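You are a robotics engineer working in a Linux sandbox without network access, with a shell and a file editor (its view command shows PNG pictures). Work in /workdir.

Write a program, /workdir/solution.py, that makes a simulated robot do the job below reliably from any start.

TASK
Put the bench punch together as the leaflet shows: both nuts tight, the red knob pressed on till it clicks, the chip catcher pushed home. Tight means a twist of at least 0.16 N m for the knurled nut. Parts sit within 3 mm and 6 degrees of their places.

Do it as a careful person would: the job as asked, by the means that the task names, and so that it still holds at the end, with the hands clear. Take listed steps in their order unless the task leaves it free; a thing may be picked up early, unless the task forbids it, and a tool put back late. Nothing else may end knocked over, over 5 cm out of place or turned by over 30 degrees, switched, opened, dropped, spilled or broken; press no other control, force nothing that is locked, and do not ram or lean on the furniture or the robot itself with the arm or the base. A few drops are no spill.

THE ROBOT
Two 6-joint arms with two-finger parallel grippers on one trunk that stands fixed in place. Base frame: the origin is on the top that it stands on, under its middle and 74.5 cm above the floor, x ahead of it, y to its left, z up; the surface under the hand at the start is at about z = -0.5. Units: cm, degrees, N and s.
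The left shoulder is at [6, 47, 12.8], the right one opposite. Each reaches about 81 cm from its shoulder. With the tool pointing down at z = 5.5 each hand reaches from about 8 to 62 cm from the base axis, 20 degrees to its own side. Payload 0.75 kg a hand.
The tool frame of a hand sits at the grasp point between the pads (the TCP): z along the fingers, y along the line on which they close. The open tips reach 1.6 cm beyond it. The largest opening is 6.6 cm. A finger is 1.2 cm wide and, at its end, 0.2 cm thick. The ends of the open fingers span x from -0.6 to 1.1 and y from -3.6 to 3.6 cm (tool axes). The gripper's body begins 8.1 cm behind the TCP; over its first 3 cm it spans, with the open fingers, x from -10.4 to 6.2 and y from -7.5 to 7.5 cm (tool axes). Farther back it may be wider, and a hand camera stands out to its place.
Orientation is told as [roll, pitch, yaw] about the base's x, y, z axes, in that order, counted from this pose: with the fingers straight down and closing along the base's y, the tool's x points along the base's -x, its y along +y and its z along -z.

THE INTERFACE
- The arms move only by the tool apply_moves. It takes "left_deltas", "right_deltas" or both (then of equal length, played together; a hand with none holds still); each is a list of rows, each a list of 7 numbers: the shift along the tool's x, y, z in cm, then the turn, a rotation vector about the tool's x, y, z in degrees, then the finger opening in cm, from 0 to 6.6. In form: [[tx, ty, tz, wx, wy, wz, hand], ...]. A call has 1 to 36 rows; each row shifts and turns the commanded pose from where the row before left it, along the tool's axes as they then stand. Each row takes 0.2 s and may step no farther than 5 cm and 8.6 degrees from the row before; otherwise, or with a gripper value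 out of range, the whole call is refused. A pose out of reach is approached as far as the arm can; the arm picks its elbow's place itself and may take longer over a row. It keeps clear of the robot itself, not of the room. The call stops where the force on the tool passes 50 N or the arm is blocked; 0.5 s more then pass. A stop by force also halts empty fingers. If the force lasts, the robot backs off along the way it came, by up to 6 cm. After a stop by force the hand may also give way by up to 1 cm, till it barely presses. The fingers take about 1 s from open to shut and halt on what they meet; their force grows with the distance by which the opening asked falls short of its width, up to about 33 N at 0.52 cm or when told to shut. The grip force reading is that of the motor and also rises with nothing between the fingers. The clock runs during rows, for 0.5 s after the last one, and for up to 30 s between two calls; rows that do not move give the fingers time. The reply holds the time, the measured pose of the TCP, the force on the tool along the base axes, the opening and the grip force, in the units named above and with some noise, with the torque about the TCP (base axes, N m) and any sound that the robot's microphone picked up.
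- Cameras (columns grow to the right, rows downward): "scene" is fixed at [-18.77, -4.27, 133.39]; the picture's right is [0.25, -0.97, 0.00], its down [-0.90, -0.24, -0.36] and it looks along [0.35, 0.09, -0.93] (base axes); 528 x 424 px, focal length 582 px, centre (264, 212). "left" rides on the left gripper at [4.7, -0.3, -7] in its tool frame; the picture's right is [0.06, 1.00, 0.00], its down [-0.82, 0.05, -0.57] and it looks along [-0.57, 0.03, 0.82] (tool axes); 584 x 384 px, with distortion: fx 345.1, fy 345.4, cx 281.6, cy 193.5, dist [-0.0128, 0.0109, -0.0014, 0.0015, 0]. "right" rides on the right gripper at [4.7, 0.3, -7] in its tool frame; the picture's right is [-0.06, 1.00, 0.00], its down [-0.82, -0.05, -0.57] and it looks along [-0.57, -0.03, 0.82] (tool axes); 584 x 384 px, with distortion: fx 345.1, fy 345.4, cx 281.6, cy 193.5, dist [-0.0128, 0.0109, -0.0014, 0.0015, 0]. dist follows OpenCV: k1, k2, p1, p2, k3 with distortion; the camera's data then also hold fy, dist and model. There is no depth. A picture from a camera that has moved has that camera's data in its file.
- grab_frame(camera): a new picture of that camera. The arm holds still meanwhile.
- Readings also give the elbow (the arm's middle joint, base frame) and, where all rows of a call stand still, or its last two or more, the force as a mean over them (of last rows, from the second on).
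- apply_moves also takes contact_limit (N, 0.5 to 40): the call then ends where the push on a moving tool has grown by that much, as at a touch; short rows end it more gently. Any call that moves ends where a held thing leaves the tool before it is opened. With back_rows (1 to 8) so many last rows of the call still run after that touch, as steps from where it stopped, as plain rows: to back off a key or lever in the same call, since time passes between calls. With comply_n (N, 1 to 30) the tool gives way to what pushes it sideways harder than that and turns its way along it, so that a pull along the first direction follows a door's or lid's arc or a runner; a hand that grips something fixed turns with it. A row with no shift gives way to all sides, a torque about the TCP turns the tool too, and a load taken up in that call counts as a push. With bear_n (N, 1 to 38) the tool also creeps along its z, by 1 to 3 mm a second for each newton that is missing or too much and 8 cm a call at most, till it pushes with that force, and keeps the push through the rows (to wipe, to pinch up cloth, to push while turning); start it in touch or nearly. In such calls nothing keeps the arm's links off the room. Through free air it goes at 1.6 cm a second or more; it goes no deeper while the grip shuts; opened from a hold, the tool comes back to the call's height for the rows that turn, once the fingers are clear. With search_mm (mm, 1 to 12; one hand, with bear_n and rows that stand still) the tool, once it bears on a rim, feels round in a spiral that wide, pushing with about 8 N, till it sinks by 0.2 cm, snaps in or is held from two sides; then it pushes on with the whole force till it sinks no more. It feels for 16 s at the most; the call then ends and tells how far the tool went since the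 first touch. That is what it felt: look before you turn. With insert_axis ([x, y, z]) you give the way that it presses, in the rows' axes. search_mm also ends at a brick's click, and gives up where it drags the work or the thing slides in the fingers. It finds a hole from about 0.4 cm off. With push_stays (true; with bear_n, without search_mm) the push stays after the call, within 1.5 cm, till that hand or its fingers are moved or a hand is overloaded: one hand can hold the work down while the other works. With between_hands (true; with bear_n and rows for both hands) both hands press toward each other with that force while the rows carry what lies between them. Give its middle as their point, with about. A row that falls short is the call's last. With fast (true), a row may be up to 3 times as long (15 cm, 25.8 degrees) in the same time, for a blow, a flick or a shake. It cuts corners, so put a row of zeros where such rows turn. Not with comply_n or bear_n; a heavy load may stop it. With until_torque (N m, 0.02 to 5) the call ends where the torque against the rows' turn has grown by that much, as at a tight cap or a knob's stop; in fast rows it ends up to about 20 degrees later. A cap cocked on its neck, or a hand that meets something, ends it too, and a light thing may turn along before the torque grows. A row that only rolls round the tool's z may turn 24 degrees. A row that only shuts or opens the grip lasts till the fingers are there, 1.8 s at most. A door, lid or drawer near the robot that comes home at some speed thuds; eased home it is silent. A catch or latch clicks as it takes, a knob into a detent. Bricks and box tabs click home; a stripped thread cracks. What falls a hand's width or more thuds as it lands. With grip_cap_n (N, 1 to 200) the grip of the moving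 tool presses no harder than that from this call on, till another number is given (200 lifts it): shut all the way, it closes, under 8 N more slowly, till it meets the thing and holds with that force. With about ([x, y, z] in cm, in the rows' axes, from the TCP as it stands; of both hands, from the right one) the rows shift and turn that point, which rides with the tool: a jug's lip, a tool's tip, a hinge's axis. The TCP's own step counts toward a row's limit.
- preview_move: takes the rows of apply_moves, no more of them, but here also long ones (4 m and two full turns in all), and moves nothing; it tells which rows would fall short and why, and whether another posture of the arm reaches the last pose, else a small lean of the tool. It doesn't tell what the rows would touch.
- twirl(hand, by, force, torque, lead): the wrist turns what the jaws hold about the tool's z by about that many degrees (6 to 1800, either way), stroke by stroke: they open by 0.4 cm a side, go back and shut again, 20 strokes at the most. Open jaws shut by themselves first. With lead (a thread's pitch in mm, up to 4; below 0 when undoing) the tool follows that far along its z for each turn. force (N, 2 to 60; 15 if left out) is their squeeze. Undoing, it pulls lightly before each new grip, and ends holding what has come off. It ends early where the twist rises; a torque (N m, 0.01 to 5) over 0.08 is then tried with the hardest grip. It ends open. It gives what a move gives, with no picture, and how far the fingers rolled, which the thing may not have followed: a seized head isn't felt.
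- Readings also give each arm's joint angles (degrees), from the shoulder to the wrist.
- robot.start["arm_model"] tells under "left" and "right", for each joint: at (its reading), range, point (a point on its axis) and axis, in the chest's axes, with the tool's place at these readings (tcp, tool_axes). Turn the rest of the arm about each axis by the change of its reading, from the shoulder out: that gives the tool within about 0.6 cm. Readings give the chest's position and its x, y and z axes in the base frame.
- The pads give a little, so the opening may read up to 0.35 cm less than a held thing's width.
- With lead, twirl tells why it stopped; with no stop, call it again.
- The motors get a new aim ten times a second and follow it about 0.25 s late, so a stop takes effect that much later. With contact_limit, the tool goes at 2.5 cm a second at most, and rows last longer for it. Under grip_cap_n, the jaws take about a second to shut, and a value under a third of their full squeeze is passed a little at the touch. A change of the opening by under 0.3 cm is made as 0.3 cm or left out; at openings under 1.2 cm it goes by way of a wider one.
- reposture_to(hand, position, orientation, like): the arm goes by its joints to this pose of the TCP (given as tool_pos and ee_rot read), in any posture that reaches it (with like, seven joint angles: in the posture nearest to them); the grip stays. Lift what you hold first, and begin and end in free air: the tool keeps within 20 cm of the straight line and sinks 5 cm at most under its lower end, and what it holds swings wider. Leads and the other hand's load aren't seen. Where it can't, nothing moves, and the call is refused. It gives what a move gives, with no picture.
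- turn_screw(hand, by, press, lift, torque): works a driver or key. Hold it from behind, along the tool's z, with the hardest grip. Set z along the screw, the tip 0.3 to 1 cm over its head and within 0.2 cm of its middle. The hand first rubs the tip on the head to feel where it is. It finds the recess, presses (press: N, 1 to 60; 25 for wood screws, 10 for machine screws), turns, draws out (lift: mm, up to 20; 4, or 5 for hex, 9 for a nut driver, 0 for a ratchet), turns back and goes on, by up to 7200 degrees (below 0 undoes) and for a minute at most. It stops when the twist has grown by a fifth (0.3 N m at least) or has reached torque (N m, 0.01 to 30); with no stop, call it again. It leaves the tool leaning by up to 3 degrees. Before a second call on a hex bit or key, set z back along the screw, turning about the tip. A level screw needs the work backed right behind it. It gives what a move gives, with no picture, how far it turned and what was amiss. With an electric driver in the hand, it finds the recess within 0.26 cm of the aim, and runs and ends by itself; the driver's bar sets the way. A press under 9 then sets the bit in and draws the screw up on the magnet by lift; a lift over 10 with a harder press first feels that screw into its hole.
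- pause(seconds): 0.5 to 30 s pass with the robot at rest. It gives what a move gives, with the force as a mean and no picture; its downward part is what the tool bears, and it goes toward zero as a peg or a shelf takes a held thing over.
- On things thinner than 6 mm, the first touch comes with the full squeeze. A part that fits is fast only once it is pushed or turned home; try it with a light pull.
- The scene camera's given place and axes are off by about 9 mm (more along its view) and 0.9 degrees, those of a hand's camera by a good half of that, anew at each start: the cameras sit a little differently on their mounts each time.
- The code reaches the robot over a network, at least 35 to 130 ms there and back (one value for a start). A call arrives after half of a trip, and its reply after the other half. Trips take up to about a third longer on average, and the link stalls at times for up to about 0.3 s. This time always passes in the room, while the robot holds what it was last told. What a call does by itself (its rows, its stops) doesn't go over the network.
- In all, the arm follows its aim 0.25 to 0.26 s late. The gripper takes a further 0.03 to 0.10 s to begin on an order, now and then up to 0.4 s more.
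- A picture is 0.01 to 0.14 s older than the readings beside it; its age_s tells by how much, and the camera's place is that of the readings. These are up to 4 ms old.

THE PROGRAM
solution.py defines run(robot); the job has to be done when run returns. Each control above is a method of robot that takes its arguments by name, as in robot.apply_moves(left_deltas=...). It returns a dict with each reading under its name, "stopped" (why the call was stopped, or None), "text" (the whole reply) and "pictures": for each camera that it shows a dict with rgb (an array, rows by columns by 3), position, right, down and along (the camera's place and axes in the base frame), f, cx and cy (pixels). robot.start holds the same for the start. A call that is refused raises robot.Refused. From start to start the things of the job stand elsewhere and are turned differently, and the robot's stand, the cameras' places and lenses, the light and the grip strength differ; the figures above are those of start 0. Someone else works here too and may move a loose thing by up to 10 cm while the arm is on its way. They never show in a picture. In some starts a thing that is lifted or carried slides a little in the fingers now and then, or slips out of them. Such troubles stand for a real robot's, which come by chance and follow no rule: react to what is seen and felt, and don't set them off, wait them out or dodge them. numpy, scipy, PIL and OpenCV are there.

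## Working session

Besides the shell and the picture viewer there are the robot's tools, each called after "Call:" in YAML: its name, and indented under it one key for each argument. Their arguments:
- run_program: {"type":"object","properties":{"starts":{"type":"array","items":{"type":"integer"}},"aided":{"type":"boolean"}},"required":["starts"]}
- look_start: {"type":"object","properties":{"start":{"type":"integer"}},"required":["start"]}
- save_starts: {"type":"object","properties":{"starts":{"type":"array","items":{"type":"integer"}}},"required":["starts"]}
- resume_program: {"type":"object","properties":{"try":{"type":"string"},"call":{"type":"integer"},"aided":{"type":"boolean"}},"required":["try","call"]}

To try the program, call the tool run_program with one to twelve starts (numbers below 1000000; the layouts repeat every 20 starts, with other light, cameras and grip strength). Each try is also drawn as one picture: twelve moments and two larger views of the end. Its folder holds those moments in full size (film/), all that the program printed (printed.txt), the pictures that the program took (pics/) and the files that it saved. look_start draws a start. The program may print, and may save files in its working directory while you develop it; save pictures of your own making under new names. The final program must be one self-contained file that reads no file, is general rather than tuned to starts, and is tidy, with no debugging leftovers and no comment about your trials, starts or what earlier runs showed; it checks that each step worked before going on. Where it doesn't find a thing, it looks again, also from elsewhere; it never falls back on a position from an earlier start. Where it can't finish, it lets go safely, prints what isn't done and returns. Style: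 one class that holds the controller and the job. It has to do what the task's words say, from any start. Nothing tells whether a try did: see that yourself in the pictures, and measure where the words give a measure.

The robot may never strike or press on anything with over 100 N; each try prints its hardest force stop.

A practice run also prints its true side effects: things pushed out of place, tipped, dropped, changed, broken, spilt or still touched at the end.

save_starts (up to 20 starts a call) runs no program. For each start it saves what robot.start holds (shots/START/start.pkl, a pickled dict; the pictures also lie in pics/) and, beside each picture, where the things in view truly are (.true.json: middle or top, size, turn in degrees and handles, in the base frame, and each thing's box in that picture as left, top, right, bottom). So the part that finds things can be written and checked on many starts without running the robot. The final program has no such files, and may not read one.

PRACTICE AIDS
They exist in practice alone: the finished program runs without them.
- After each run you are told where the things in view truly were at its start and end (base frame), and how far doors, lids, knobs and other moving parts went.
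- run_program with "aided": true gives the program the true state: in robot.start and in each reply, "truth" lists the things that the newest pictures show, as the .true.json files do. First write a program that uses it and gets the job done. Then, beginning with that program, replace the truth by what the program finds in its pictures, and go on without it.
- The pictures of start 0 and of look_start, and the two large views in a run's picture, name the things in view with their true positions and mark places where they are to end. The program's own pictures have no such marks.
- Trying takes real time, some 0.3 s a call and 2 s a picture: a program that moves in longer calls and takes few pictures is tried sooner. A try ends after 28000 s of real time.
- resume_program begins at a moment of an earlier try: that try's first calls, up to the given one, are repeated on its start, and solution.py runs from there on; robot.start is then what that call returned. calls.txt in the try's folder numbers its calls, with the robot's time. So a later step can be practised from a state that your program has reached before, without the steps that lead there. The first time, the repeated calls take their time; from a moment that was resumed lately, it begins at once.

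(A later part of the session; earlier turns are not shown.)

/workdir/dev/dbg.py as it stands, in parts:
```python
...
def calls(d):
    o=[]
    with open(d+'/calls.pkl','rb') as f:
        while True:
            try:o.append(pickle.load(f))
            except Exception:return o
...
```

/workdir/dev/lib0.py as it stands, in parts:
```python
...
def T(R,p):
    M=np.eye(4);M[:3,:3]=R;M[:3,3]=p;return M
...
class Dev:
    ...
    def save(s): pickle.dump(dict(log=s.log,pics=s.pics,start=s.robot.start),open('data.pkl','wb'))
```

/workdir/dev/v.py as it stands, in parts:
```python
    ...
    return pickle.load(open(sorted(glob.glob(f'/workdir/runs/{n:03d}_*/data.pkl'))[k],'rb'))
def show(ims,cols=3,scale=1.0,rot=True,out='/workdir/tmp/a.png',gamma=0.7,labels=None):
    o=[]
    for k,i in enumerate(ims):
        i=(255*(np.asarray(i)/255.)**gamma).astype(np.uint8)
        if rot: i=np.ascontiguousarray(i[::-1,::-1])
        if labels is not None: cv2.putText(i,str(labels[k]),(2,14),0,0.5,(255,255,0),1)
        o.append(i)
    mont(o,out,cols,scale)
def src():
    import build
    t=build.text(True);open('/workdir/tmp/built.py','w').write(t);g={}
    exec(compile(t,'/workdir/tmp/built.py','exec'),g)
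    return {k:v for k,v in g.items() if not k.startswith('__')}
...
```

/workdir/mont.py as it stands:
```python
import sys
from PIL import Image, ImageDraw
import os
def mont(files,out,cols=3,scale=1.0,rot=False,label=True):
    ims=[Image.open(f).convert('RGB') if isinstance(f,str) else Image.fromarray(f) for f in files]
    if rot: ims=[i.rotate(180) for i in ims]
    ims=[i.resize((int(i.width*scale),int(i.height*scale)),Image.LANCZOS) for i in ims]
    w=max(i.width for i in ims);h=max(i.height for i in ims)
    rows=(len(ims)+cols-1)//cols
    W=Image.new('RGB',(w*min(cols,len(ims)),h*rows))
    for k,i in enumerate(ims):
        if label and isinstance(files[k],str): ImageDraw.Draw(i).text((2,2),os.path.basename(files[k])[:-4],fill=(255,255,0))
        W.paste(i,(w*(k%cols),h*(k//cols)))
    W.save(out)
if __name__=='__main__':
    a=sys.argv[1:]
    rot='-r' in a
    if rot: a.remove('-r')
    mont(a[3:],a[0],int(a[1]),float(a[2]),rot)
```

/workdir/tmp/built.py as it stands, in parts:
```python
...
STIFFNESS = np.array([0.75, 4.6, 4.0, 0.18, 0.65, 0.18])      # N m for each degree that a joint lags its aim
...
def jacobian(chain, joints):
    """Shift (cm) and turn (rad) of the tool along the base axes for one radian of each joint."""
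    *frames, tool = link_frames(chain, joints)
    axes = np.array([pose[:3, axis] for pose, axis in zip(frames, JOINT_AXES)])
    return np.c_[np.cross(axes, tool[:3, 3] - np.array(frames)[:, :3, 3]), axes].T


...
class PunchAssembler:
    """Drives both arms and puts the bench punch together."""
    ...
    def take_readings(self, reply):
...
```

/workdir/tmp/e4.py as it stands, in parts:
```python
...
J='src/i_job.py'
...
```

```bash
cd /workdir && cat src/i_job.py
```

```text
    # ------------------------------------------------------------------------ fitting parts

    def gauge(self, hand, seat):
        """Look at the held part and the base together; returns the part's place as this arm finds it here."""
        view = self.look(hand)
        self.check_grip(hand, view)
        view.load = self.load_of(hand)
        return self.track_base([view]) @ seat

    def gaps(self, hand, place):
        """Where the spots that have to fit are, seen from where they belong."""
        spots = mating_spots(hand.held.kind)
        return apply(inv(place) @ self.tool(hand) @ hand.grip, spots) - spots

    def height(self, hand, place):
        return self.gaps(hand, place)[:, 2].max()

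    def lower(self, hand, place, height, pace=0.08):
        """Take the held part straight down to a height over its place, or until something stops it."""
        drop = self.gaps(hand, place)[:, 2].mean() - height
        self.glide(hand, shift(-drop * place[:3, 2]) @ self.tool(hand), pace, touching=True)
        log("  down", height, self.gaps(hand, place))  #dbg

    def mate(self, hand, seat, entry):
        """Offer the held part up to its hole or post, a little differently each time, until it sinks in."""
        kind = hand.held.kind
        depth, hover = {"nut": (0.2, 1.8), "pin": (0.5, 3.6)}.get(kind, (0.4, 1.8))
        self.carry(hand, self.base.pose @ seat @ shift(0, 0, entry + hover))
        place = self.gauge(hand, seat)
        if kind == "pin":
            self.sneak(hand, place @ shift(0, 0, entry + 2.4) @ inv(hand.grip), 0.6 * EZ)
            self.lower(hand, place, entry + 1.2)
        for attempt in range(12):
            aside = turn(EZ, 137 * attempt)[:3, 0] * 0.03 * np.sqrt(attempt)
            self.sneak(hand, place @ shift(aside + (entry + 0.4) * EZ) @ inv(hand.grip), (0.6 if kind == "pin" else 1.0) * EZ)
            log("  hover", attempt, self.gaps(hand, place) - entry * EZ)  #dbg
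            self.lower(hand, place, entry - 0.8)
            if entry - depth - 0.1 < self.height(hand, place) < entry:
                self.lower(hand, place, entry - 1.2, 0.2)
            place = self.gauge(hand, seat)
            log("  seen", self.gaps(hand, place) - entry * EZ, dbg.truth(self, kind))  #dbg
            if self.height(hand, place) < entry - depth:
                return place
            self.glide(hand, shift(0, 0, 0.9) @ self.tool(hand), 0.3)
        raise RuntimeError("the %s would not go in" % kind)

    def slide_down(self, hand, seat, place):
        """Take a part that has entered down to its place; where it binds, ease it back and set it level."""
        for attempt in range(16):
            height = self.height(hand, place)
            if height < 0.3:
                return
            self.glide(hand, place @ shift(0, 0, max(height - 1.2, -0.35)) @ inv(hand.grip), 0.2, touching=True)
            log("  slide", self.gaps(hand, place))  #dbg
            if self.height(hand, place) > max(0.3, height - 0.4):
                place = self.gauge(hand, seat)
                log("  bound", self.gaps(hand, place), to_twist(inv(place) @ self.tool(hand) @ hand.grip), dbg.truth(self, hand.held.kind))  #dbg
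                if self.height(hand, place) > 0.3:
                    rock = turn(turn(EZ, 137 * attempt)[:3, 0] * [1, hand.held.kind in ROUND, 0], 1.5)
                    self.glide(hand, place @ shift(0, 0, self.height(hand, place) + 0.3) @ rock @ inv(hand.grip), 0.1, touching=True)
                    place = self.gauge(hand, seat)
        raise RuntimeError("the %s sticks" % hand.held.kind)

    def set_spring(self, hand, seat, entry):
        self.carry(hand, self.base.pose @ shift(0, 0, entry + 1.8) @ seat)
        place = self.gauge(hand, seat)
        for _ in range(3):
            self.sneak(hand, shift(0, 0, entry + 0.35) @ place @ inv(hand.grip), EZ)
            if norm(self.gaps(hand, place)[0, :2]) < 0.07:
                break
        self.glide(hand, shift(0, 0, -0.25) @ place @ inv(hand.grip), 0.08, touching=True)
        log("  down", self.gaps(hand, place)[0])  #dbg

    def tighten(self, hand, twist):
        """Turn on by small steps; True once the nut stands the given twist."""
        self.bear(hand, -8 * EZ)
        for _ in range(9):
            self.roll(hand, hand.aim[5] + 0.8, 1)
            log("  twist", -self.tool(hand)[:3, 2] @ self.reply[hand.name + "_moment"], hand.aim[5], hand.read[5])  #dbg
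            if -self.tool(hand)[:3, 2] @ self.reply[hand.name + "_moment"] > twist + WRIST_FRICTION:
                return True
        return False

    def screw_down(self, hand, place):
        """Turn the nut down stroke by stroke until it stands well over the twist asked for, as far as the pads allow."""
        nut, twist = self.tool(hand) @ hand.grip, 2.2 * TIGHT
        for _ in range(15):
            self.bear(hand, -5 * EZ)
            stuck = not self.roll(hand, 160, 9, until_torque=0.12)
            tight = stuck and self.tighten(hand, twist)
            self.bear(hand, 0 * EZ)
            hand.grip = inv(self.tool(hand)) @ nut
            self.check_grip(hand, self.look(hand))
            log("  stroke", self.gaps(hand, place), dbg.truth(self, "nut"))  #dbg
            if tight and self.height(hand, place) < 0.45:
                return
            nut, twist = self.tool(hand) @ hand.grip, max(twist - 0.3 * TIGHT * stuck, 1.3 * TIGHT)
            self.set_opening(hand, hand.girth + 1.6)
            self.roll(hand, -168, 23)
            upright = swing(self.tool(hand)[:3, 2], -EZ) @ self.tool(hand)
            error = apply(upright, PADS * [0.1, 1, 1]) - apply(nut, 0.9 * EZ)
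            log("  back", error, self.tool(hand)[:3, 2] @ self.reply[hand.name + "_moment"])  #dbg
            if norm(error * [1, 1, 0.5]) > 0.15:
                self.sneak(hand, shift(-error) @ upright, 0.6 * EZ)
            self.set_opening(hand, 0)
            hand.grip = inv(self.tool(hand)) @ nut
            if not self.has_hold(hand):
                break
        raise RuntimeError("the nut did not come tight")

    def draw_near(self):
        """Shift and turn the base a little, by its fence, if no arm reaches over a post with its fingers straight down."""
        def spare(pose):
            wrists = apply(pose, mating_spots("bar") + (POST_Z + 3.8 + self.hands[0].chain.hand) * EZ)
            return np.max([hand.chain.upper + hand.chain.fore - norm(wrists - hand.chain.shoulder, axis=1)
                           for hand in self.hands], axis=0).min()

        def cost(pose):
            moved = inv(self.home) @ pose
            return (norm(moved[:2, 3]) / 4) ** 3 + abs(heading(moved[:, 0]) / 26) ** 3 + max(0, 3.2 - spare(pose)) ** 2 / 8

        base, feet = self.base, self.base.shape.points[::6]
        for _ in range(3):
            if spare(base.pose) > 1.8:
                return
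            goals = sorted((base.pose @ shift(x, y, 0) @ turn(EZ, yaw)
                            for x, y, yaw in lattice(span(3, 0.5), span(3, 0.5), span(20, 2))), key=cost)
            goal = min(goals[:150], key=lambda pose: cost(pose) - min(self.room_at(apply(pose, feet), [base]).min(), 0.7))
            grips = [(grip, base.pose @ inv(grip.pose)) for grip in self.grips_for(base)]
            hand = self.grasp(base, *self.handiest(base, grips, (goal - base.pose)[:3, 3]))
            log("draw", spare(goal), to_twist(inv(self.home) @ goal), hand.name)  #dbg
            for _ in range(2):
                rest = (goal - self.tool(hand) @ hand.grip)[:3, 3] * [1, 1, 0]
                self.glide(hand, goal @ inv(hand.grip), 0.12, touching=True, force=2 * rest / max(norm(rest), 1))
            self.bear(hand, 0 * EZ)
            self.let_go(hand)
            self.track_base(self.survey(hand, [base.pose[:2, 3]]), 4)
            log("drawn", spare(base.pose), to_twist(inv(self.home) @ base.pose))  #dbg

    def touch(self, thing, hand, points):
        """Set the shut fingertips down on one of some points of a thing, as near its middle as is handy."""
        options = [(Record(hand=hand, width=0, fitting=(point[0] / 5.5) ** 2),
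                    shift(spot + 0.6 * EZ) @ self.stance(hand, spot, *angles) @ shift(-TIPS))
                   for point, spot in zip(points, apply(thing.pose, points))
                   for angles in itertools.product(range(0, 36, 7), span(24, 12), span(150, 30))]
        _, tool = self.handiest(None, options, 0.5 * EZ)
        hand.tried.append(self.reach(hand, tool))
        self.set_opening(hand, 0)
        self.travel(hand, self.reach(hand, tool @ shift(0, 0, -3)))
        self.sneak(hand, tool, -tool[:3, 2])
        self.glide(hand, shift(0, 0, -1) @ tool, 0.15, touching=True)
        return hand

    def lift_off(self, hand):
        self.bear(hand, 0 * EZ)
        self.glide(hand, shift(0, 0, 0.6) @ self.tool(hand) @ shift(0, 0, -3), 0.3)

    def press_knob(self, knob):
        """Press on the knob, harder and harder, until it clicks."""
        hand = self.nearer_hand(middle_of(knob))
        self.park(self.other(hand))
        self.touch(knob, hand, [knob.shape.high[2] * EZ])
        for force in (10, 18, 24, 28, 32, 36, 40):
            if not self.clicked():
                self.bear(hand, -force * EZ)
        self.lift_off(hand)
        if not self.clicked():
            raise RuntimeError("the knob did not click")

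    def clicked(self):
        return "snap" in self.heard or "click" in self.heard

    def drive(self, hand, pose, way, most):
        """Take the held part one way to a pose in short steps; where it sticks, push ever harder, up to most N.

        The other hand bears on the base and pushes against it. Near the pose the push grows only once more, and it
        ends where the base gives way.
        """
        tool, helper = pose @ inv(hand.grip), self.other(hand)
        force, given, braced, short = 0, 0, self.tool(helper), (tool - self.tool(hand))[:3, 3] @ way
        while short > 0.3 and force <= most and given < 0.5:
            self.trim(helper, -HOLD_DOWN * EZ - np.clip(4 + force + 15 * given, 0, 20) * way)
            self.glide(hand, shift(-max(short - 0.9, 0) * way) @ tool, 0.2, touching=True, force=force * way)
            before, short, given = short, (tool - self.tool(hand))[:3, 3] @ way, (self.tool(helper) - braced)[:3, 3] @ way
            log("  drive", force, short, (self.tool(hand) - tool)[:3, 3] + short * way, np.array(self.reply[hand.name + "_wrist_force"]), given, np.array(self.reply[helper.name + "_wrist_force"]))  #dbg
            if short < 1.2:
                most = min(most, force + 3)
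            force += 3 * (short > before - 0.3)
        if force:
            self.bear(hand, 0 * way)

    def slide_in(self, hand, seat, step, entered):
        """Push the catcher into its tight slot as far as this grip allows, while the other hand holds the base down.

        It comes with its far end dipped, so that this end keeps to the slot's floor.
        """
        dipped = shift(step.entry) @ about(hand.held.shape.high[1] * EY, turn(EX, -5))
        if not entered:
            self.carry(hand, self.base.pose @ seat @ shift(0, -0.8, 1.5) @ dipped)
        place, grip = self.gauge(hand, seat), Record(hand=hand, width=hand.girth)
        way = place[:3, 1]
        short = next((share for share in (0, 0.5)
                      if self.hold_cost(None, grip, place @ shift(share * step.short) @ inv(hand.grip), -way) < 2.5), 1)
        goal = place @ shift(short * step.short if short else 0.7 * EY)
        hand.bound_for = [self.reach(hand, goal @ inv(hand.grip))]
        helper = self.touch(self.base, self.other(hand), [(x, 4.1, DECK_Z) for x in span(10.5, 3.5)])
        log("  helper", short, apply(inv(self.base.pose) @ self.tool(helper), TIPS))  #dbg
        self.bear(helper, -0.7 * HOLD_DOWN * EZ)
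        for attempt in range(4):
            if attempt or not entered:
                self.sneak(hand, place @ shift(0, -0.5, 0.7) @ dipped @ inv(hand.grip), 0.7 * EZ)
                for ahead, up in ((0.6, 0.6), (0.8, -0.4 - 0.1 * attempt)):
                    self.glide(hand, place @ shift(0, ahead, up) @ dipped @ inv(hand.grip), 0.15, touching=True)
                self.drive(hand, place @ shift(0, 2.4, -0.6) @ dipped, way, 3)
            self.drive(hand, goal, way, 18)
            log("  slid", to_twist(inv(place) @ self.tool(hand) @ hand.grip), self.look(hand) and dbg.truth(self, "catcher"))  #dbg
            if self.gaps(hand, place)[0, 1] > step.entry[1] + 2.6:
                return self.lift_off(helper)
            self.drive(hand, place @ shift(step.entry - 0.8 * EY), -way, 18)
            if self.has_entered("catcher", self.tool(hand) @ hand.grip, step):
                break
            self.glide(hand, shift(0, 0, 2) @ self.tool(hand), 0.3, touching=True)
            place = self.gauge(hand, seat)
        self.lift_off(helper)
        raise RuntimeError("the catcher would not go in")

    # ------------------------------------------------------------------------ the job

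    def has_entered(self, kind, pose, step):
        """Whether a part at a pose is caught on the posts or in the slot that lead to a step's place."""
        local, way = inv(self.base.pose @ step.seat) @ pose, unit(step.entry)
        depth = norm(step.entry) - (apply(local, mating_spots(kind)) @ way).max()
        return (kind == step.kind and local[2, 2] > 0.97 and depth > CAUGHT_AT.get(kind, np.inf)
                and norm(np.cross(local[:3, 3], way)) < (0.7 if kind in ROUND else 2.0))

    def confirm(self, part, step):
        """Look whether a part that was let go sits at its place; if not, note where it is on the way there."""
        hand, views = self.nearer_hand(middle_of(part)), []
        for _ in range(3):
            views += self.close_view(hand, part, views)
            if len(views) > 1:
                place = self.track_base(views, 3) @ step.seat
                found = self.trace(part, place, step.entry, views)
                off = norm(apply(found.pose - place, part.shape.middle))
                log("confirm", part.kind, found.share, found.merit, off, to_twist(inv(place) @ found.pose), dbg.truth(self, part.kind))  #dbg
                if found.share > 0.45 and off < 0.3 and angle_between(found.pose[:3, 2], place[:3, 2]) < 6:
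                    part.pose = self.base.pose @ step.seat
                    return True
        if len(views) > 1 and found.merit > 4:
            part.pose, part.step = found.pose, None
        else:
            self.lose(part, middle_of(part))
        return False

    def trace(self, part, place, entry, views):
        """The best fit of a part at its place or anywhere along the way there."""
        offsets = np.outer(np.linspace(-0.2, 1.1, 60), entry)[:, None] + lattice(span(0.3, 0.15), span(0.3, 0.15))
        poses = [place @ turn(EX, roll) @ turn(EY, pitch) for roll in span(6, 6) for pitch in span(4, 4)]
        guesses = [pose for _, pose in self.match(part.shape, views, poses, offsets.reshape(-1, 3) @ place[:3, :3].T, 3)[:4]]
        seated, *others = [self.fit(part, views, pose, [0.2] * 3 + [5, 5, 2 if part.kind in FLAT else 0.01])
                           for pose in [place] + guesses]
        log("  trace", *["%.0f:%.1f" % (fit.merit, norm(apply(fit.pose - place, part.shape.middle))) for fit in [seated] + others])  #dbg
        return max([seated] + others, key=lambda fit: 1.25 * fit.merit + 2 if fit is seated else fit.merit)

    def insert(self, step, entered):
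        """Bring a part to a step's place and let it go there; one that has already entered is taken as it sits."""
        if entered:
            options = [(grip, tool) for grip in self.grips_for(entered)
                       for tool in entered.pose @ SYMMETRIES[step.kind] @ inv(grip.pose)]
            hand = self.grasp(entered, *self.handiest(entered, options, (self.base.pose @ step.seat - entered.pose)[:3, 3]))
            pose = min(self.base.pose @ step.seat @ SYMMETRIES[step.kind], key=lambda pose: norm(pose - self.tool(hand) @ hand.grip))
        else:
            hand = self.fetch(step)
            pose = self.best_turned(hand, [self.base.pose @ step.seat @ shift(step.short)], self.way_out(step)) @ shift(-step.short)
            self.heard = ""
        part, seat, entry = hand.held, inv(self.base.pose) @ pose, norm(step.entry)
        if step.kind == "spring":
            self.set_spring(hand, seat, entry)
        elif step.kind == "catcher":
            self.slide_in(hand, seat, step, entered)
        else:
            place = self.gauge(hand, seat) if entered else self.mate(hand, seat, entry)
            if step.kind == "nut":
                self.screw_down(hand, place)
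            else:
                self.slide_down(hand, seat, place)
        self.let_go(hand)
        return part

    def do_step(self, number):
        step = STEPS[number]
        part = next((part for part in self.lying(step.kind) if self.has_entered(part.kind, part.pose, step)), None)
        if step.kind in ("bush", "guide") and not part:
            self.draw_near()
        if not part or step.kind != "knob":
            part = self.insert(step, part)
        if step.kind == "knob":
            self.press_knob(part)
        if not self.confirm(part, step):
            raise RuntimeError("the %s does not sit right" % step.kind)
        part.step = number
        for hand in self.hands:
            hand.tried = []
        log("DONE", number, step.kind)  #dbg

    def free_hands(self, step):
        """Get both hands empty and clear: a part that has entered stays, any other is laid on the table."""
        for hand in self.hands:
            part = hand.held
            if part and hand.width < hand.girth / 3:
                hand.held = None
                self.lose(part, self.tool(hand)[:3, 3])
            elif part and (part is self.base or self.has_entered(part.kind, self.tool(hand) @ hand.grip, step)):
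                self.let_go(hand)
            if self.clearances(hand, [self.joints(hand)], hand.width, self.load_of(hand)).min() < 1:
                self.glide(hand, shift(LIFT) @ self.tool(hand), 0.4)
            if hand.held:
                self.put_down(hand, self.best_turned(hand, self.free_places(part), LIFT))

    def take_stock(self, step):
        """After a mishap, make sure of the base, of a part that may have fallen into place, and of bare springs."""
        self.track_base(self.survey(self.nearer_hand(self.base.pose[:3, 3]), [self.base.pose[:2, 3]]), 12)
        place = self.base.pose @ step.seat
        if step.kind in self.last_seen and norm((self.last_seen[step.kind] - place[:3, 3])[:2]) < 3 + norm(step.entry[:2]):
            part = make_thing(step.kind, merit=2 * SURE) if step.kind in ROUND else self.all_of(step.kind)[0]
            self.forget(part)
            self.things.append(part)
            part.pose = place @ shift(step.entry)
            self.confirm(part, step)
        for spring in self.all_of("spring"):
            if spring.step is not None and spring.step + len(PAIR) in self.open_steps():
                self.confirm(spring, STEPS[spring.step])

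    def open_steps(self):
        return [number for number in range(len(STEPS)) if all(thing.step != number for thing in self.things)]

    def work(self):
        """Take the leaflet's steps in order; a step that goes wrong is begun anew, a few times."""
        failures, mishap = [0] * len(STEPS), None
        while self.open_steps() and max(failures) < TRIES:
            try:
                if mishap:
                    self.free_hands(mishap)
                    self.take_stock(mishap)
                    mishap = None
                self.do_step(self.open_steps()[0])
            except self.troubles as trouble:
                log("TROUBLE", self.open_steps()[0], trouble if type(trouble) is RuntimeError else dbg.trace())  #dbg
                mishap, self.cause = STEPS[self.open_steps()[0]], trouble
                failures[self.open_steps()[0]] += 1

    def wind_up(self):
        """Leave both hands empty and clear of the work."""
        for _ in range(TRIES):
            try:
                if self.open_steps():
                    self.free_hands(STEPS[self.open_steps()[0]])
                for hand in self.hands:
                    self.park(hand)
                return
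            except self.troubles as trouble:
                log("WIND UP", dbg.trace())  #dbg
                self.cause = self.cause or trouble

    def assemble(self):
        try:
            self.learn_bench()
            self.home = self.base.pose
            self.work()
        except self.troubles as trouble:
            log("GAVE UP", dbg.trace())  #dbg
            self.cause = trouble
        self.wind_up()
        if self.open_steps():
            print("Stopped, as %s. Not fitted: %s." % (self.cause, ", ".join(STEPS[number].kind for number in self.open_steps())))
        else:
            print("The bench punch is together.")


def run(robot):
    PunchAssembler(robot).assemble()
```

```bash
cd /workdir && cat build.py dev/dbg.py dev/x_full.py dev/x_cat.py dev/t_lag.py dev/t_calls.py dev/sub.py dev/lg.sh
```

```text
"""build.py            -> final solution.py (no debug lines)
   build.py dev [exp]  -> solution.py with logging, run() taken from dev/<exp>.py"""
import sys,glob
def text(dev):
    s=''.join(open(f).read() for f in sorted(glob.glob('/workdir/src/*.py')))
    if dev: return "import os,sys;os.environ['OPENBLAS_NUM_THREADS']='1';sys.path.insert(0,'/workdir/dev');import dbg;from dbg import log;"+s
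    return ''.join(l for l in s.splitlines(True) if not l.rstrip().endswith('#dbg'))
if __name__=='__main__':
    dev=len(sys.argv)>1
    s=text(dev)
    if dev: s+='\n\n'+open('/workdir/dev/%s.py'%(sys.argv[2] if len(sys.argv)>2 else 'x_full')).read()
    compile(s,'solution.py','exec');open('/workdir/solution.py','w').write(s);print(len(s.splitlines()),'lines')
import os,pickle,time,numpy as np,cv2
cv2.setNumThreads(1)
_S={'A':None,'n':0}
def fmt(a):
    if isinstance(a,(float,np.floating)): return '%.2f'%a
    if isinstance(a,np.ndarray): return '['+' '.join('%.2f'%x for x in a.ravel())+']'
    return str(a)
def log(*a):
    A=_S['A'];t=A.reply['time'] if A else 0
    line='%4d %5.0f %4.0f '%(_S['n'],t,time.process_time())+' '.join(fmt(x) for x in a)
    if _S.get('echo'): print(line)
    else: open('log.txt','a').write(line+'\n')
def state(A):
    ix=lambda t:None if t is None else [o is t for o in A.things].index(True)
    return dict(table=A.table,things=[{k:v for k,v in vars(t).items() if k not in('shape','views')} for t in A.things],
        hands=[{**{k:v for k,v in vars(h).items() if k not in('held',)},'held':ix(h.held)} for h in A.hands])
def restore(A,s):
    A.table=s['table']
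    mk=type(A).__init__.__globals__['make_thing'];A.things=[mk(d['kind']) for d in s['things']];A.base=A.all_of('base')[0]
    for t,d in zip(A.things,s['things']): vars(t).update(d)
    for h,d in zip(A.hands,s['hands']):
        vars(h).update(d);h.held=None if d['held'] is None else A.things[d['held']]
def keep(A,hand,picture): pass
class Spy:
    """records every call with the controller's state before it"""
    def __init__(s,robot,first=None):
        s.r=robot;s.start=robot.start;s.Refused=robot.Refused;s.truth={}
        s.f=open('calls.pkl','wb');pickle.dump(dict(n=0,name='start',reply=robot.start,first=first),s.f);s.last=robot.start.get('truth')
    def __getattr__(s,name):
        def call(**kw):
            st=pickle.dumps(state(_S['A'])) if _S['A'] else None
            r=getattr(s.r,name)(**kw);_S['n']+=1
            if r.get('truth'): s.last=r['truth']
            q=dict(r);q['pictures']={c:{k:v for k,v in p.items() if k!='rgb'} for c,p in (r.get('pictures') or {}).items()}
            pickle.dump(dict(n=_S['n'],name=name,kw=kw,reply=q,state=st),s.f);s.f.flush()
            extra=[l for l in r['text'].split('\n') if l.strip() and not l.startswith(('left_','right_','chest','time')) and 'joints allow' not in l]
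            if name!='grab_frame' and (extra or r['stopped']): log('  >>',name,r['stopped'],' / '.join(extra)[:400])
            return r
        return call
def calls(d):
    o=[]
    with open(d+'/calls.pkl','rb') as f:
        while True:
            try:o.append(pickle.load(f))
            except Exception:return o
KIND={'bench punch base':'base','chip catcher':'catcher','guide block':'guide','press bar':'bar','die bush':'bush','punch spring':'spring','cutter pin':'pin','knurled nut':'nut','palm knob':'knob','punch parts board':'parts board','punch bar board':'bar board','punch leaflet':'leaflet'}
def resume(robot,cls,run,n):
    """controller as it stood after call n of an earlier run"""
    C=calls('/workdir/runs/'+run);now=robot.start
    first=C[0].get('first') or C[0]['reply']
    spy=Spy(robot,first);spy.start=first;A=cls(spy)
    c=([c for c in C if c['n']==n+1] or C[-1:])[0];restore(A,pickle.loads(c['state']))
    for h,d in zip(A.hands,pickle.loads([c for c in C if c['n']==n][0]['state'])['hands']): h.aim,h.play,h.opening=d['aim'],d['play'],d['opening']
    A.take_readings([c for c in C if c['n']<=n and 'left_tool_pos' in c['reply']][-1]['reply']);_S['A']=A;_S['n']=n
    return A
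def truth(A,kind):
    L=getattr(A.robot,'last',None) or [];b=[t for t in L if KIND[t['name']]=='base']
    if not b: return ''
    a=np.radians(b[0]['yaw']);R=np.array([[np.cos(a),np.sin(a),0],[-np.sin(a),np.cos(a),0],[0,0,1]]);o=np.r_[b[0]['centre'][:2],b[0]['foot_top_z'][0]]
    R=A.base.pose[:3,:3].T
    P=[(R@(t['centre']-o),(t['tilt'],t['yaw'])) for t in L if KIND[t['name']]==kind]
    return 'TRUE '+' '.join(fmt(p)+'t%d y%d'%t for p,t in P if abs(p[0])<14 and abs(p[1])<12)+' base '+fmt(o-A.base.pose[:3,3])
def trace():
    import traceback;return traceback.format_exc()
import traceback
def run(robot):
    robot=dbg.Spy(robot);A=PunchAssembler(robot);dbg._S['A']=A
    try: A.assemble()
    except Exception: log(traceback.format_exc());print('EXC')
def run(robot):
    robot=dbg.Spy(robot);A=PunchAssembler(robot);dbg._S['A']=A
    global TRIES
    TRIES=3
    o=A.open_steps;A.open_steps=lambda:[n for n in o() if n==11]
    r=A.room_at;on=[];w=A.work
    def work(): A.draw_near();on.append(1);w()
    A.work=work
    def room(points,ignore=()):
        d=r(points,ignore)
        if on and A.base.pose is not None and not any(t is A.base for t in ignore):
            for s in (2,7,8,9,10): d=np.minimum(d,distance_to(SHAPES[STEPS[s].kind],apply(inv(A.base.pose@STEPS[s].seat),points)))
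        return d
    A.room_at=room
    try:
        A.assemble()
    except Exception: log(dbg.trace());print('EXC')
"""t_lag.py run a b : lag of joints, force reading and the force that the lag implies"""
from v import *
import dbg
G=src();globals().update(G)
run=sys.argv[1];A,V,C=replay(run,G);S={c['n']:c for c in C}
for n in range(int(sys.argv[2]),int(sys.argv[3])+1):
    c=S[n]
    if c['name']!='apply_moves': continue
    dbg.restore(A,pickle.loads(c['state']));A.take_readings(c['reply']);h=A.hands['right_deltas' in c['kw']];B=inv(A.base.pose)
    if len(sys.argv)>4 and h.name[0]!=sys.argv[4]: continue
    lag=h.aim-h.read-h.sag;J=jacobian(h.chain,A.joints(h));J[:3]/=100
    W=np.r_[c['reply'][h.name+'_wrist_force'],c['reply'][h.name+'_moment']]
    b=[t for t in c['reply'].get('truth') or [] if 'base' in t['name']]
    f=lambda a:'['+' '.join('%.1f'%x for x in a)+']'
    print(n,h.name[0],'tip',dbg.fmt(apply(B@A.tool(h),TIPS)),'K*lag',f(lag*STIFFNESS),'-JtW',f(-J.T@W),'F',f(B[:3,:3]@W[:3]),b and (b[0]['centre'],b[0]['tilt']))
"""t_calls.py run a b : tip position in the base's frame, force, lag for calls a..b"""
from v import *
import dbg
G=src();globals().update(G)
run=sys.argv[1];A,V,C=replay(run,G);S={c['n']:c for c in C}
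for n in range(int(sys.argv[2]),int(sys.argv[3])+1):
    c=S[n]
    if c['name']!='apply_moves': print(n,c['name']);continue
    dbg.restore(A,pickle.loads(S.get(n+1,c)['state']));h=A.hands['right_deltas' in c['kw']];B=inv(A.base.pose)
    T=B@A.tool(h);R=B@forward(h.chain,h.aim+h.offsets)
    print(n,h.name[0],len(c['kw'][h.name+'_deltas']),'tip',dbg.fmt(apply(T,TIPS)),'z',dbg.fmt(T[:3,2]),'lead',dbg.fmt(apply(R-T,TIPS)),'F',c['reply'][h.name+'_wrist_force'],'w',h.width,'sag',dbg.fmt(h.sag) if len(sys.argv)>4 else '')
def sub(f,a,b):
    f='/workdir/'+f;s=open(f).read();assert s.count(a)==1,(f,a,s.count(a));open(f,'w').write(s.replace(a,b))
def between(f,a,b,new):
    f='/workdir/'+f;s=open(f).read();i=s.index(a);j=s.index(b,i) if b else len(s);open(f,'w').write(s[:i]+new+s[j:])
#!/bin/bash
# lg.sh glob exclude-regex tail
for r in /workdir/runs/$1; do echo == ${r##*/}; grep -v -E "sneak|spot|calibrated|flat|leaflet|stops so far|^ +(File|~|\^|self|raise|return)|${2:-XXX}" $r/log.txt | cut -c1-${4:-160} | tail -${3:-30}; done
```

```bash
cd /workdir && cat dev/v.py && cat > dev/t_stiff.py <<'E'
"""t_stiff.py glob : regress reading torques on joint lag"""
from v import *
import dbg,glob
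G=src();globals().update(G)
rows=[]
for d in sorted(sum((glob.glob('/workdir/runs/'+g) for g in sys.argv[1:]),[])):
    C=dbg.calls(d)
    first=C[0].get('first') or C[0]['reply']
    class R: start=first;Refused=KeyError
    A=PunchAssembler(R)
    for c in C[1:]:
        if c['name']!='apply_moves' or not c['state'] or c['reply']['stopped']: continue
        s=pickle.loads(c['state']);i=int('right_deltas' in c['kw']);h=A.hands[i];hs=s['hands'][i]
        if len(c['kw'][h.name+'_deltas'])>=36: continue
        A.take_readings(c['reply'])
        lag=hs['aim']-h.read-hs['sag'];J=jacobian(h.chain,h.read);J[:3]/=100
        W=np.r_[c['reply'][h.name+'_wrist_force'],c['reply'][h.name+'_moment']]
        rows.append(np.r_[lag,-J.T@W,int(d.split('/')[-1][:3]),int(d.split('start')[-1]),c['n'],i,hs['aim']-h.read])
rows=np.array(rows);np.save('/workdir/tmp/stiff.npy',rows);print(rows.shape)
im=np.full((800,1500,3),255,np.uint8)
for j in range(6):
    x,y=rows[:,j],rows[:,6+j];sx=np.percentile(abs(x),99.8)*1.1;sy=np.percentile(abs(y),99.8)*1.1
    ox,oy=250+500*(j%3),200+400*(j//3)
    cv2.line(im,(ox-240,oy),(ox+240,oy),(200,200,200));cv2.line(im,(ox,oy-190),(ox,oy+190),(200,200,200))
    for a,b,r in zip(x,y,rows[:,12:14]):
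        if abs(a)<sx and abs(b)<sy: cv2.circle(im,(int(ox+a/sx*240),int(oy-b/sy*190)),2,tuple(int(v) for v in np.random.RandomState(int(r[0]*100+r[1])).randint(0,220,3)),-1)
    k=STIFFNESS[j];cv2.line(im,(ox-240,int(oy+k*sx/sy*190)),(ox+240,int(oy-k*sx/sy*190)),(0,0,255))
    cv2.putText(im,'j%d x+-%.1f y+-%.1f'%(j,sx,sy),(ox-240,oy-170),0,0.6,(0,0,0))
cv2.imwrite('/workdir/tmp/a.png',im)
E
cd dev && python3 t_stiff.py '010*' '013*' '02[5-8]*'
```

```text
import sys,pickle,glob; sys.path.insert(0,'/workdir'); sys.path.insert(0,'/workdir/dev')
import numpy as np, cv2
from mont import mont
from lib0 import *
np.set_printoptions(precision=3,suppress=True,linewidth=170)
def load(n,k=0):
    return pickle.load(open(sorted(glob.glob(f'/workdir/runs/{n:03d}_*/data.pkl'))[k],'rb'))
def show(ims,cols=3,scale=1.0,rot=True,out='/workdir/tmp/a.png',gamma=0.7,labels=None):
    o=[]
    for k,i in enumerate(ims):
        i=(255*(np.asarray(i)/255.)**gamma).astype(np.uint8)
        if rot: i=np.ascontiguousarray(i[::-1,::-1])
        if labels is not None: cv2.putText(i,str(labels[k]),(2,14),0,0.5,(255,255,0),1)
        o.append(i)
    mont(o,out,cols,scale)
def src():
    import build
    t=build.text(True);open('/workdir/tmp/built.py','w').write(t);g={}
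    exec(compile(t,'/workdir/tmp/built.py','exec'),g)
    return {k:v for k,v in g.items() if not k.startswith('__')}
def draw(view,pix,box=None,zoom=2,colors=((255,0,0),(0,255,0),(0,255,255),(255,0,255),(255,255,0))):
    im=np.clip(view.rgb,0,255).astype(np.uint8)
    if box is not None:
        x0,y0,w,h=[int(b) for b in box]
        im=cv2.copyMakeBorder(im,1000,1000,1000,1000,cv2.BORDER_CONSTANT)[y0+1000:y0+1000+h,x0+1000:x0+1000+w]
    else: x0=y0=0
    im=cv2.resize(im,None,fx=zoom,fy=zoom,interpolation=cv2.INTER_CUBIC)
    for k,P in enumerate(pix):
        for u,v in P:
            u=int(round((u-x0+.5)*zoom-.5));v=int(round((v-y0+.5)*zoom-.5))
            if 0<=u<im.shape[1] and 0<=v<im.shape[0]: im[v:v+1+(zoom>=2),u:u+1+(zoom>=2)]=colors[k%len(colors)]
    return im
class Still:
    Refused=ValueError
    def __init__(s,start): s.start=start
def at(run,n,G):
    """controller as it stood before call n"""
    import dbg
    C=dbg.calls('/workdir/runs/'+run);first=C[0].get('first') or C[0]['reply']
    A=G['PunchAssembler'](Still(first));c=[c for c in C if c['n']==n][0];dbg.restore(A,pickle.loads(c['state']));dbg._S['echo']=True
    return A,c,C
def replay(run,G,upto=None):
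    """controller (state at the end or before call upto) and all hand views of a run; view.n = call number"""
    import dbg,os
    C=dbg.calls('/workdir/runs/'+run);first=C[0].get('first') or C[0]['reply']
    A=G['PunchAssembler'](Still(first));dbg._S['echo']=True
    c=[c for c in C if c.get('state') and (upto is None or c['n']<=upto)][-1];dbg.restore(A,pickle.loads(c['state']))
    files=[f for f in sorted(glob.glob(f'/workdir/runs/{run}/pics/*.png'),key=lambda f:int(os.path.basename(f).split('_')[0])) if not os.path.basename(f).startswith('000_')]
    grabs=[c for c in C if c['name']=='grab_frame'];files=files[len(files)-len(grabs):] if C[0].get('first') else files
    class V(dict):
        def __missing__(s,n):
            c,f=s.idx[n];cam=c['kw']['camera'];p=dict(c['reply']['pictures'][cam]);p['rgb']=cv2.imread(f)[:,:,::-1]
            v=G['make_view'](p);v.n=n;v.file=f;v.picture=p;v.hand=None;v.load=None;v.fixed=np.linalg.inv(G['camera_pose'](p))
            if cam!='scene':
                S=pickle.loads(c['state']);st=S['hands'][cam=='right'];h=A.hands[cam=='right']
                v.hand,v.read,v.width=h,G['inverse'](h.chain,G['camera_pose'](p)@h.told_mount),st['width']
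                v.load=None if st['held'] is None else (G['make_thing'](S['things'][st['held']]['kind']),st['grip'])
                G['mask_fingers'](v,h.finger_mount,st['width'])
            s[n]=v;return v
    views=V();views.idx={c['n']:(c,f) for c,f in zip(grabs,files)}
    return A,views,C
def closeups(run):
    """[(kind, seed point, [call numbers of views])] and the survey's call numbers"""
    import dbg
    C=dbg.calls('/workdir/runs/'+run);g=[c['n'] for c in C if c['name']=='grab_frame' and c['kw']['camera']!='scene']
    sc=[c['n'] for c in C if c['name']=='grab_frame' and c['kw']['camera']=='scene'][-1];out=[]
    for l in open(f'/workdir/runs/{run}/log.txt'):
        w=l.replace('[','').replace(']','').split()
        if len(w)>6 and w[3]=='VIEW' and int(w[5]): out.append((w[4],np.array(w[6:9],float),[n for n in g if n<=int(w[0])][-int(w[5]):]))
    return out,[n for n in g if n<sc],sc
def crop(A,G,v,p,pix=(),size=5.5,out=200):
    q=G['apply'](A.camera(v),p);c=G['project'](v,q);w=int(size*345/q[2]);return cv2.resize(draw(v,pix,(c[0]-w/2,c[1]-w/2,w,w),out/w),(out,out),interpolation=cv2.INTER_NEAREST)
(3872, 22)
```

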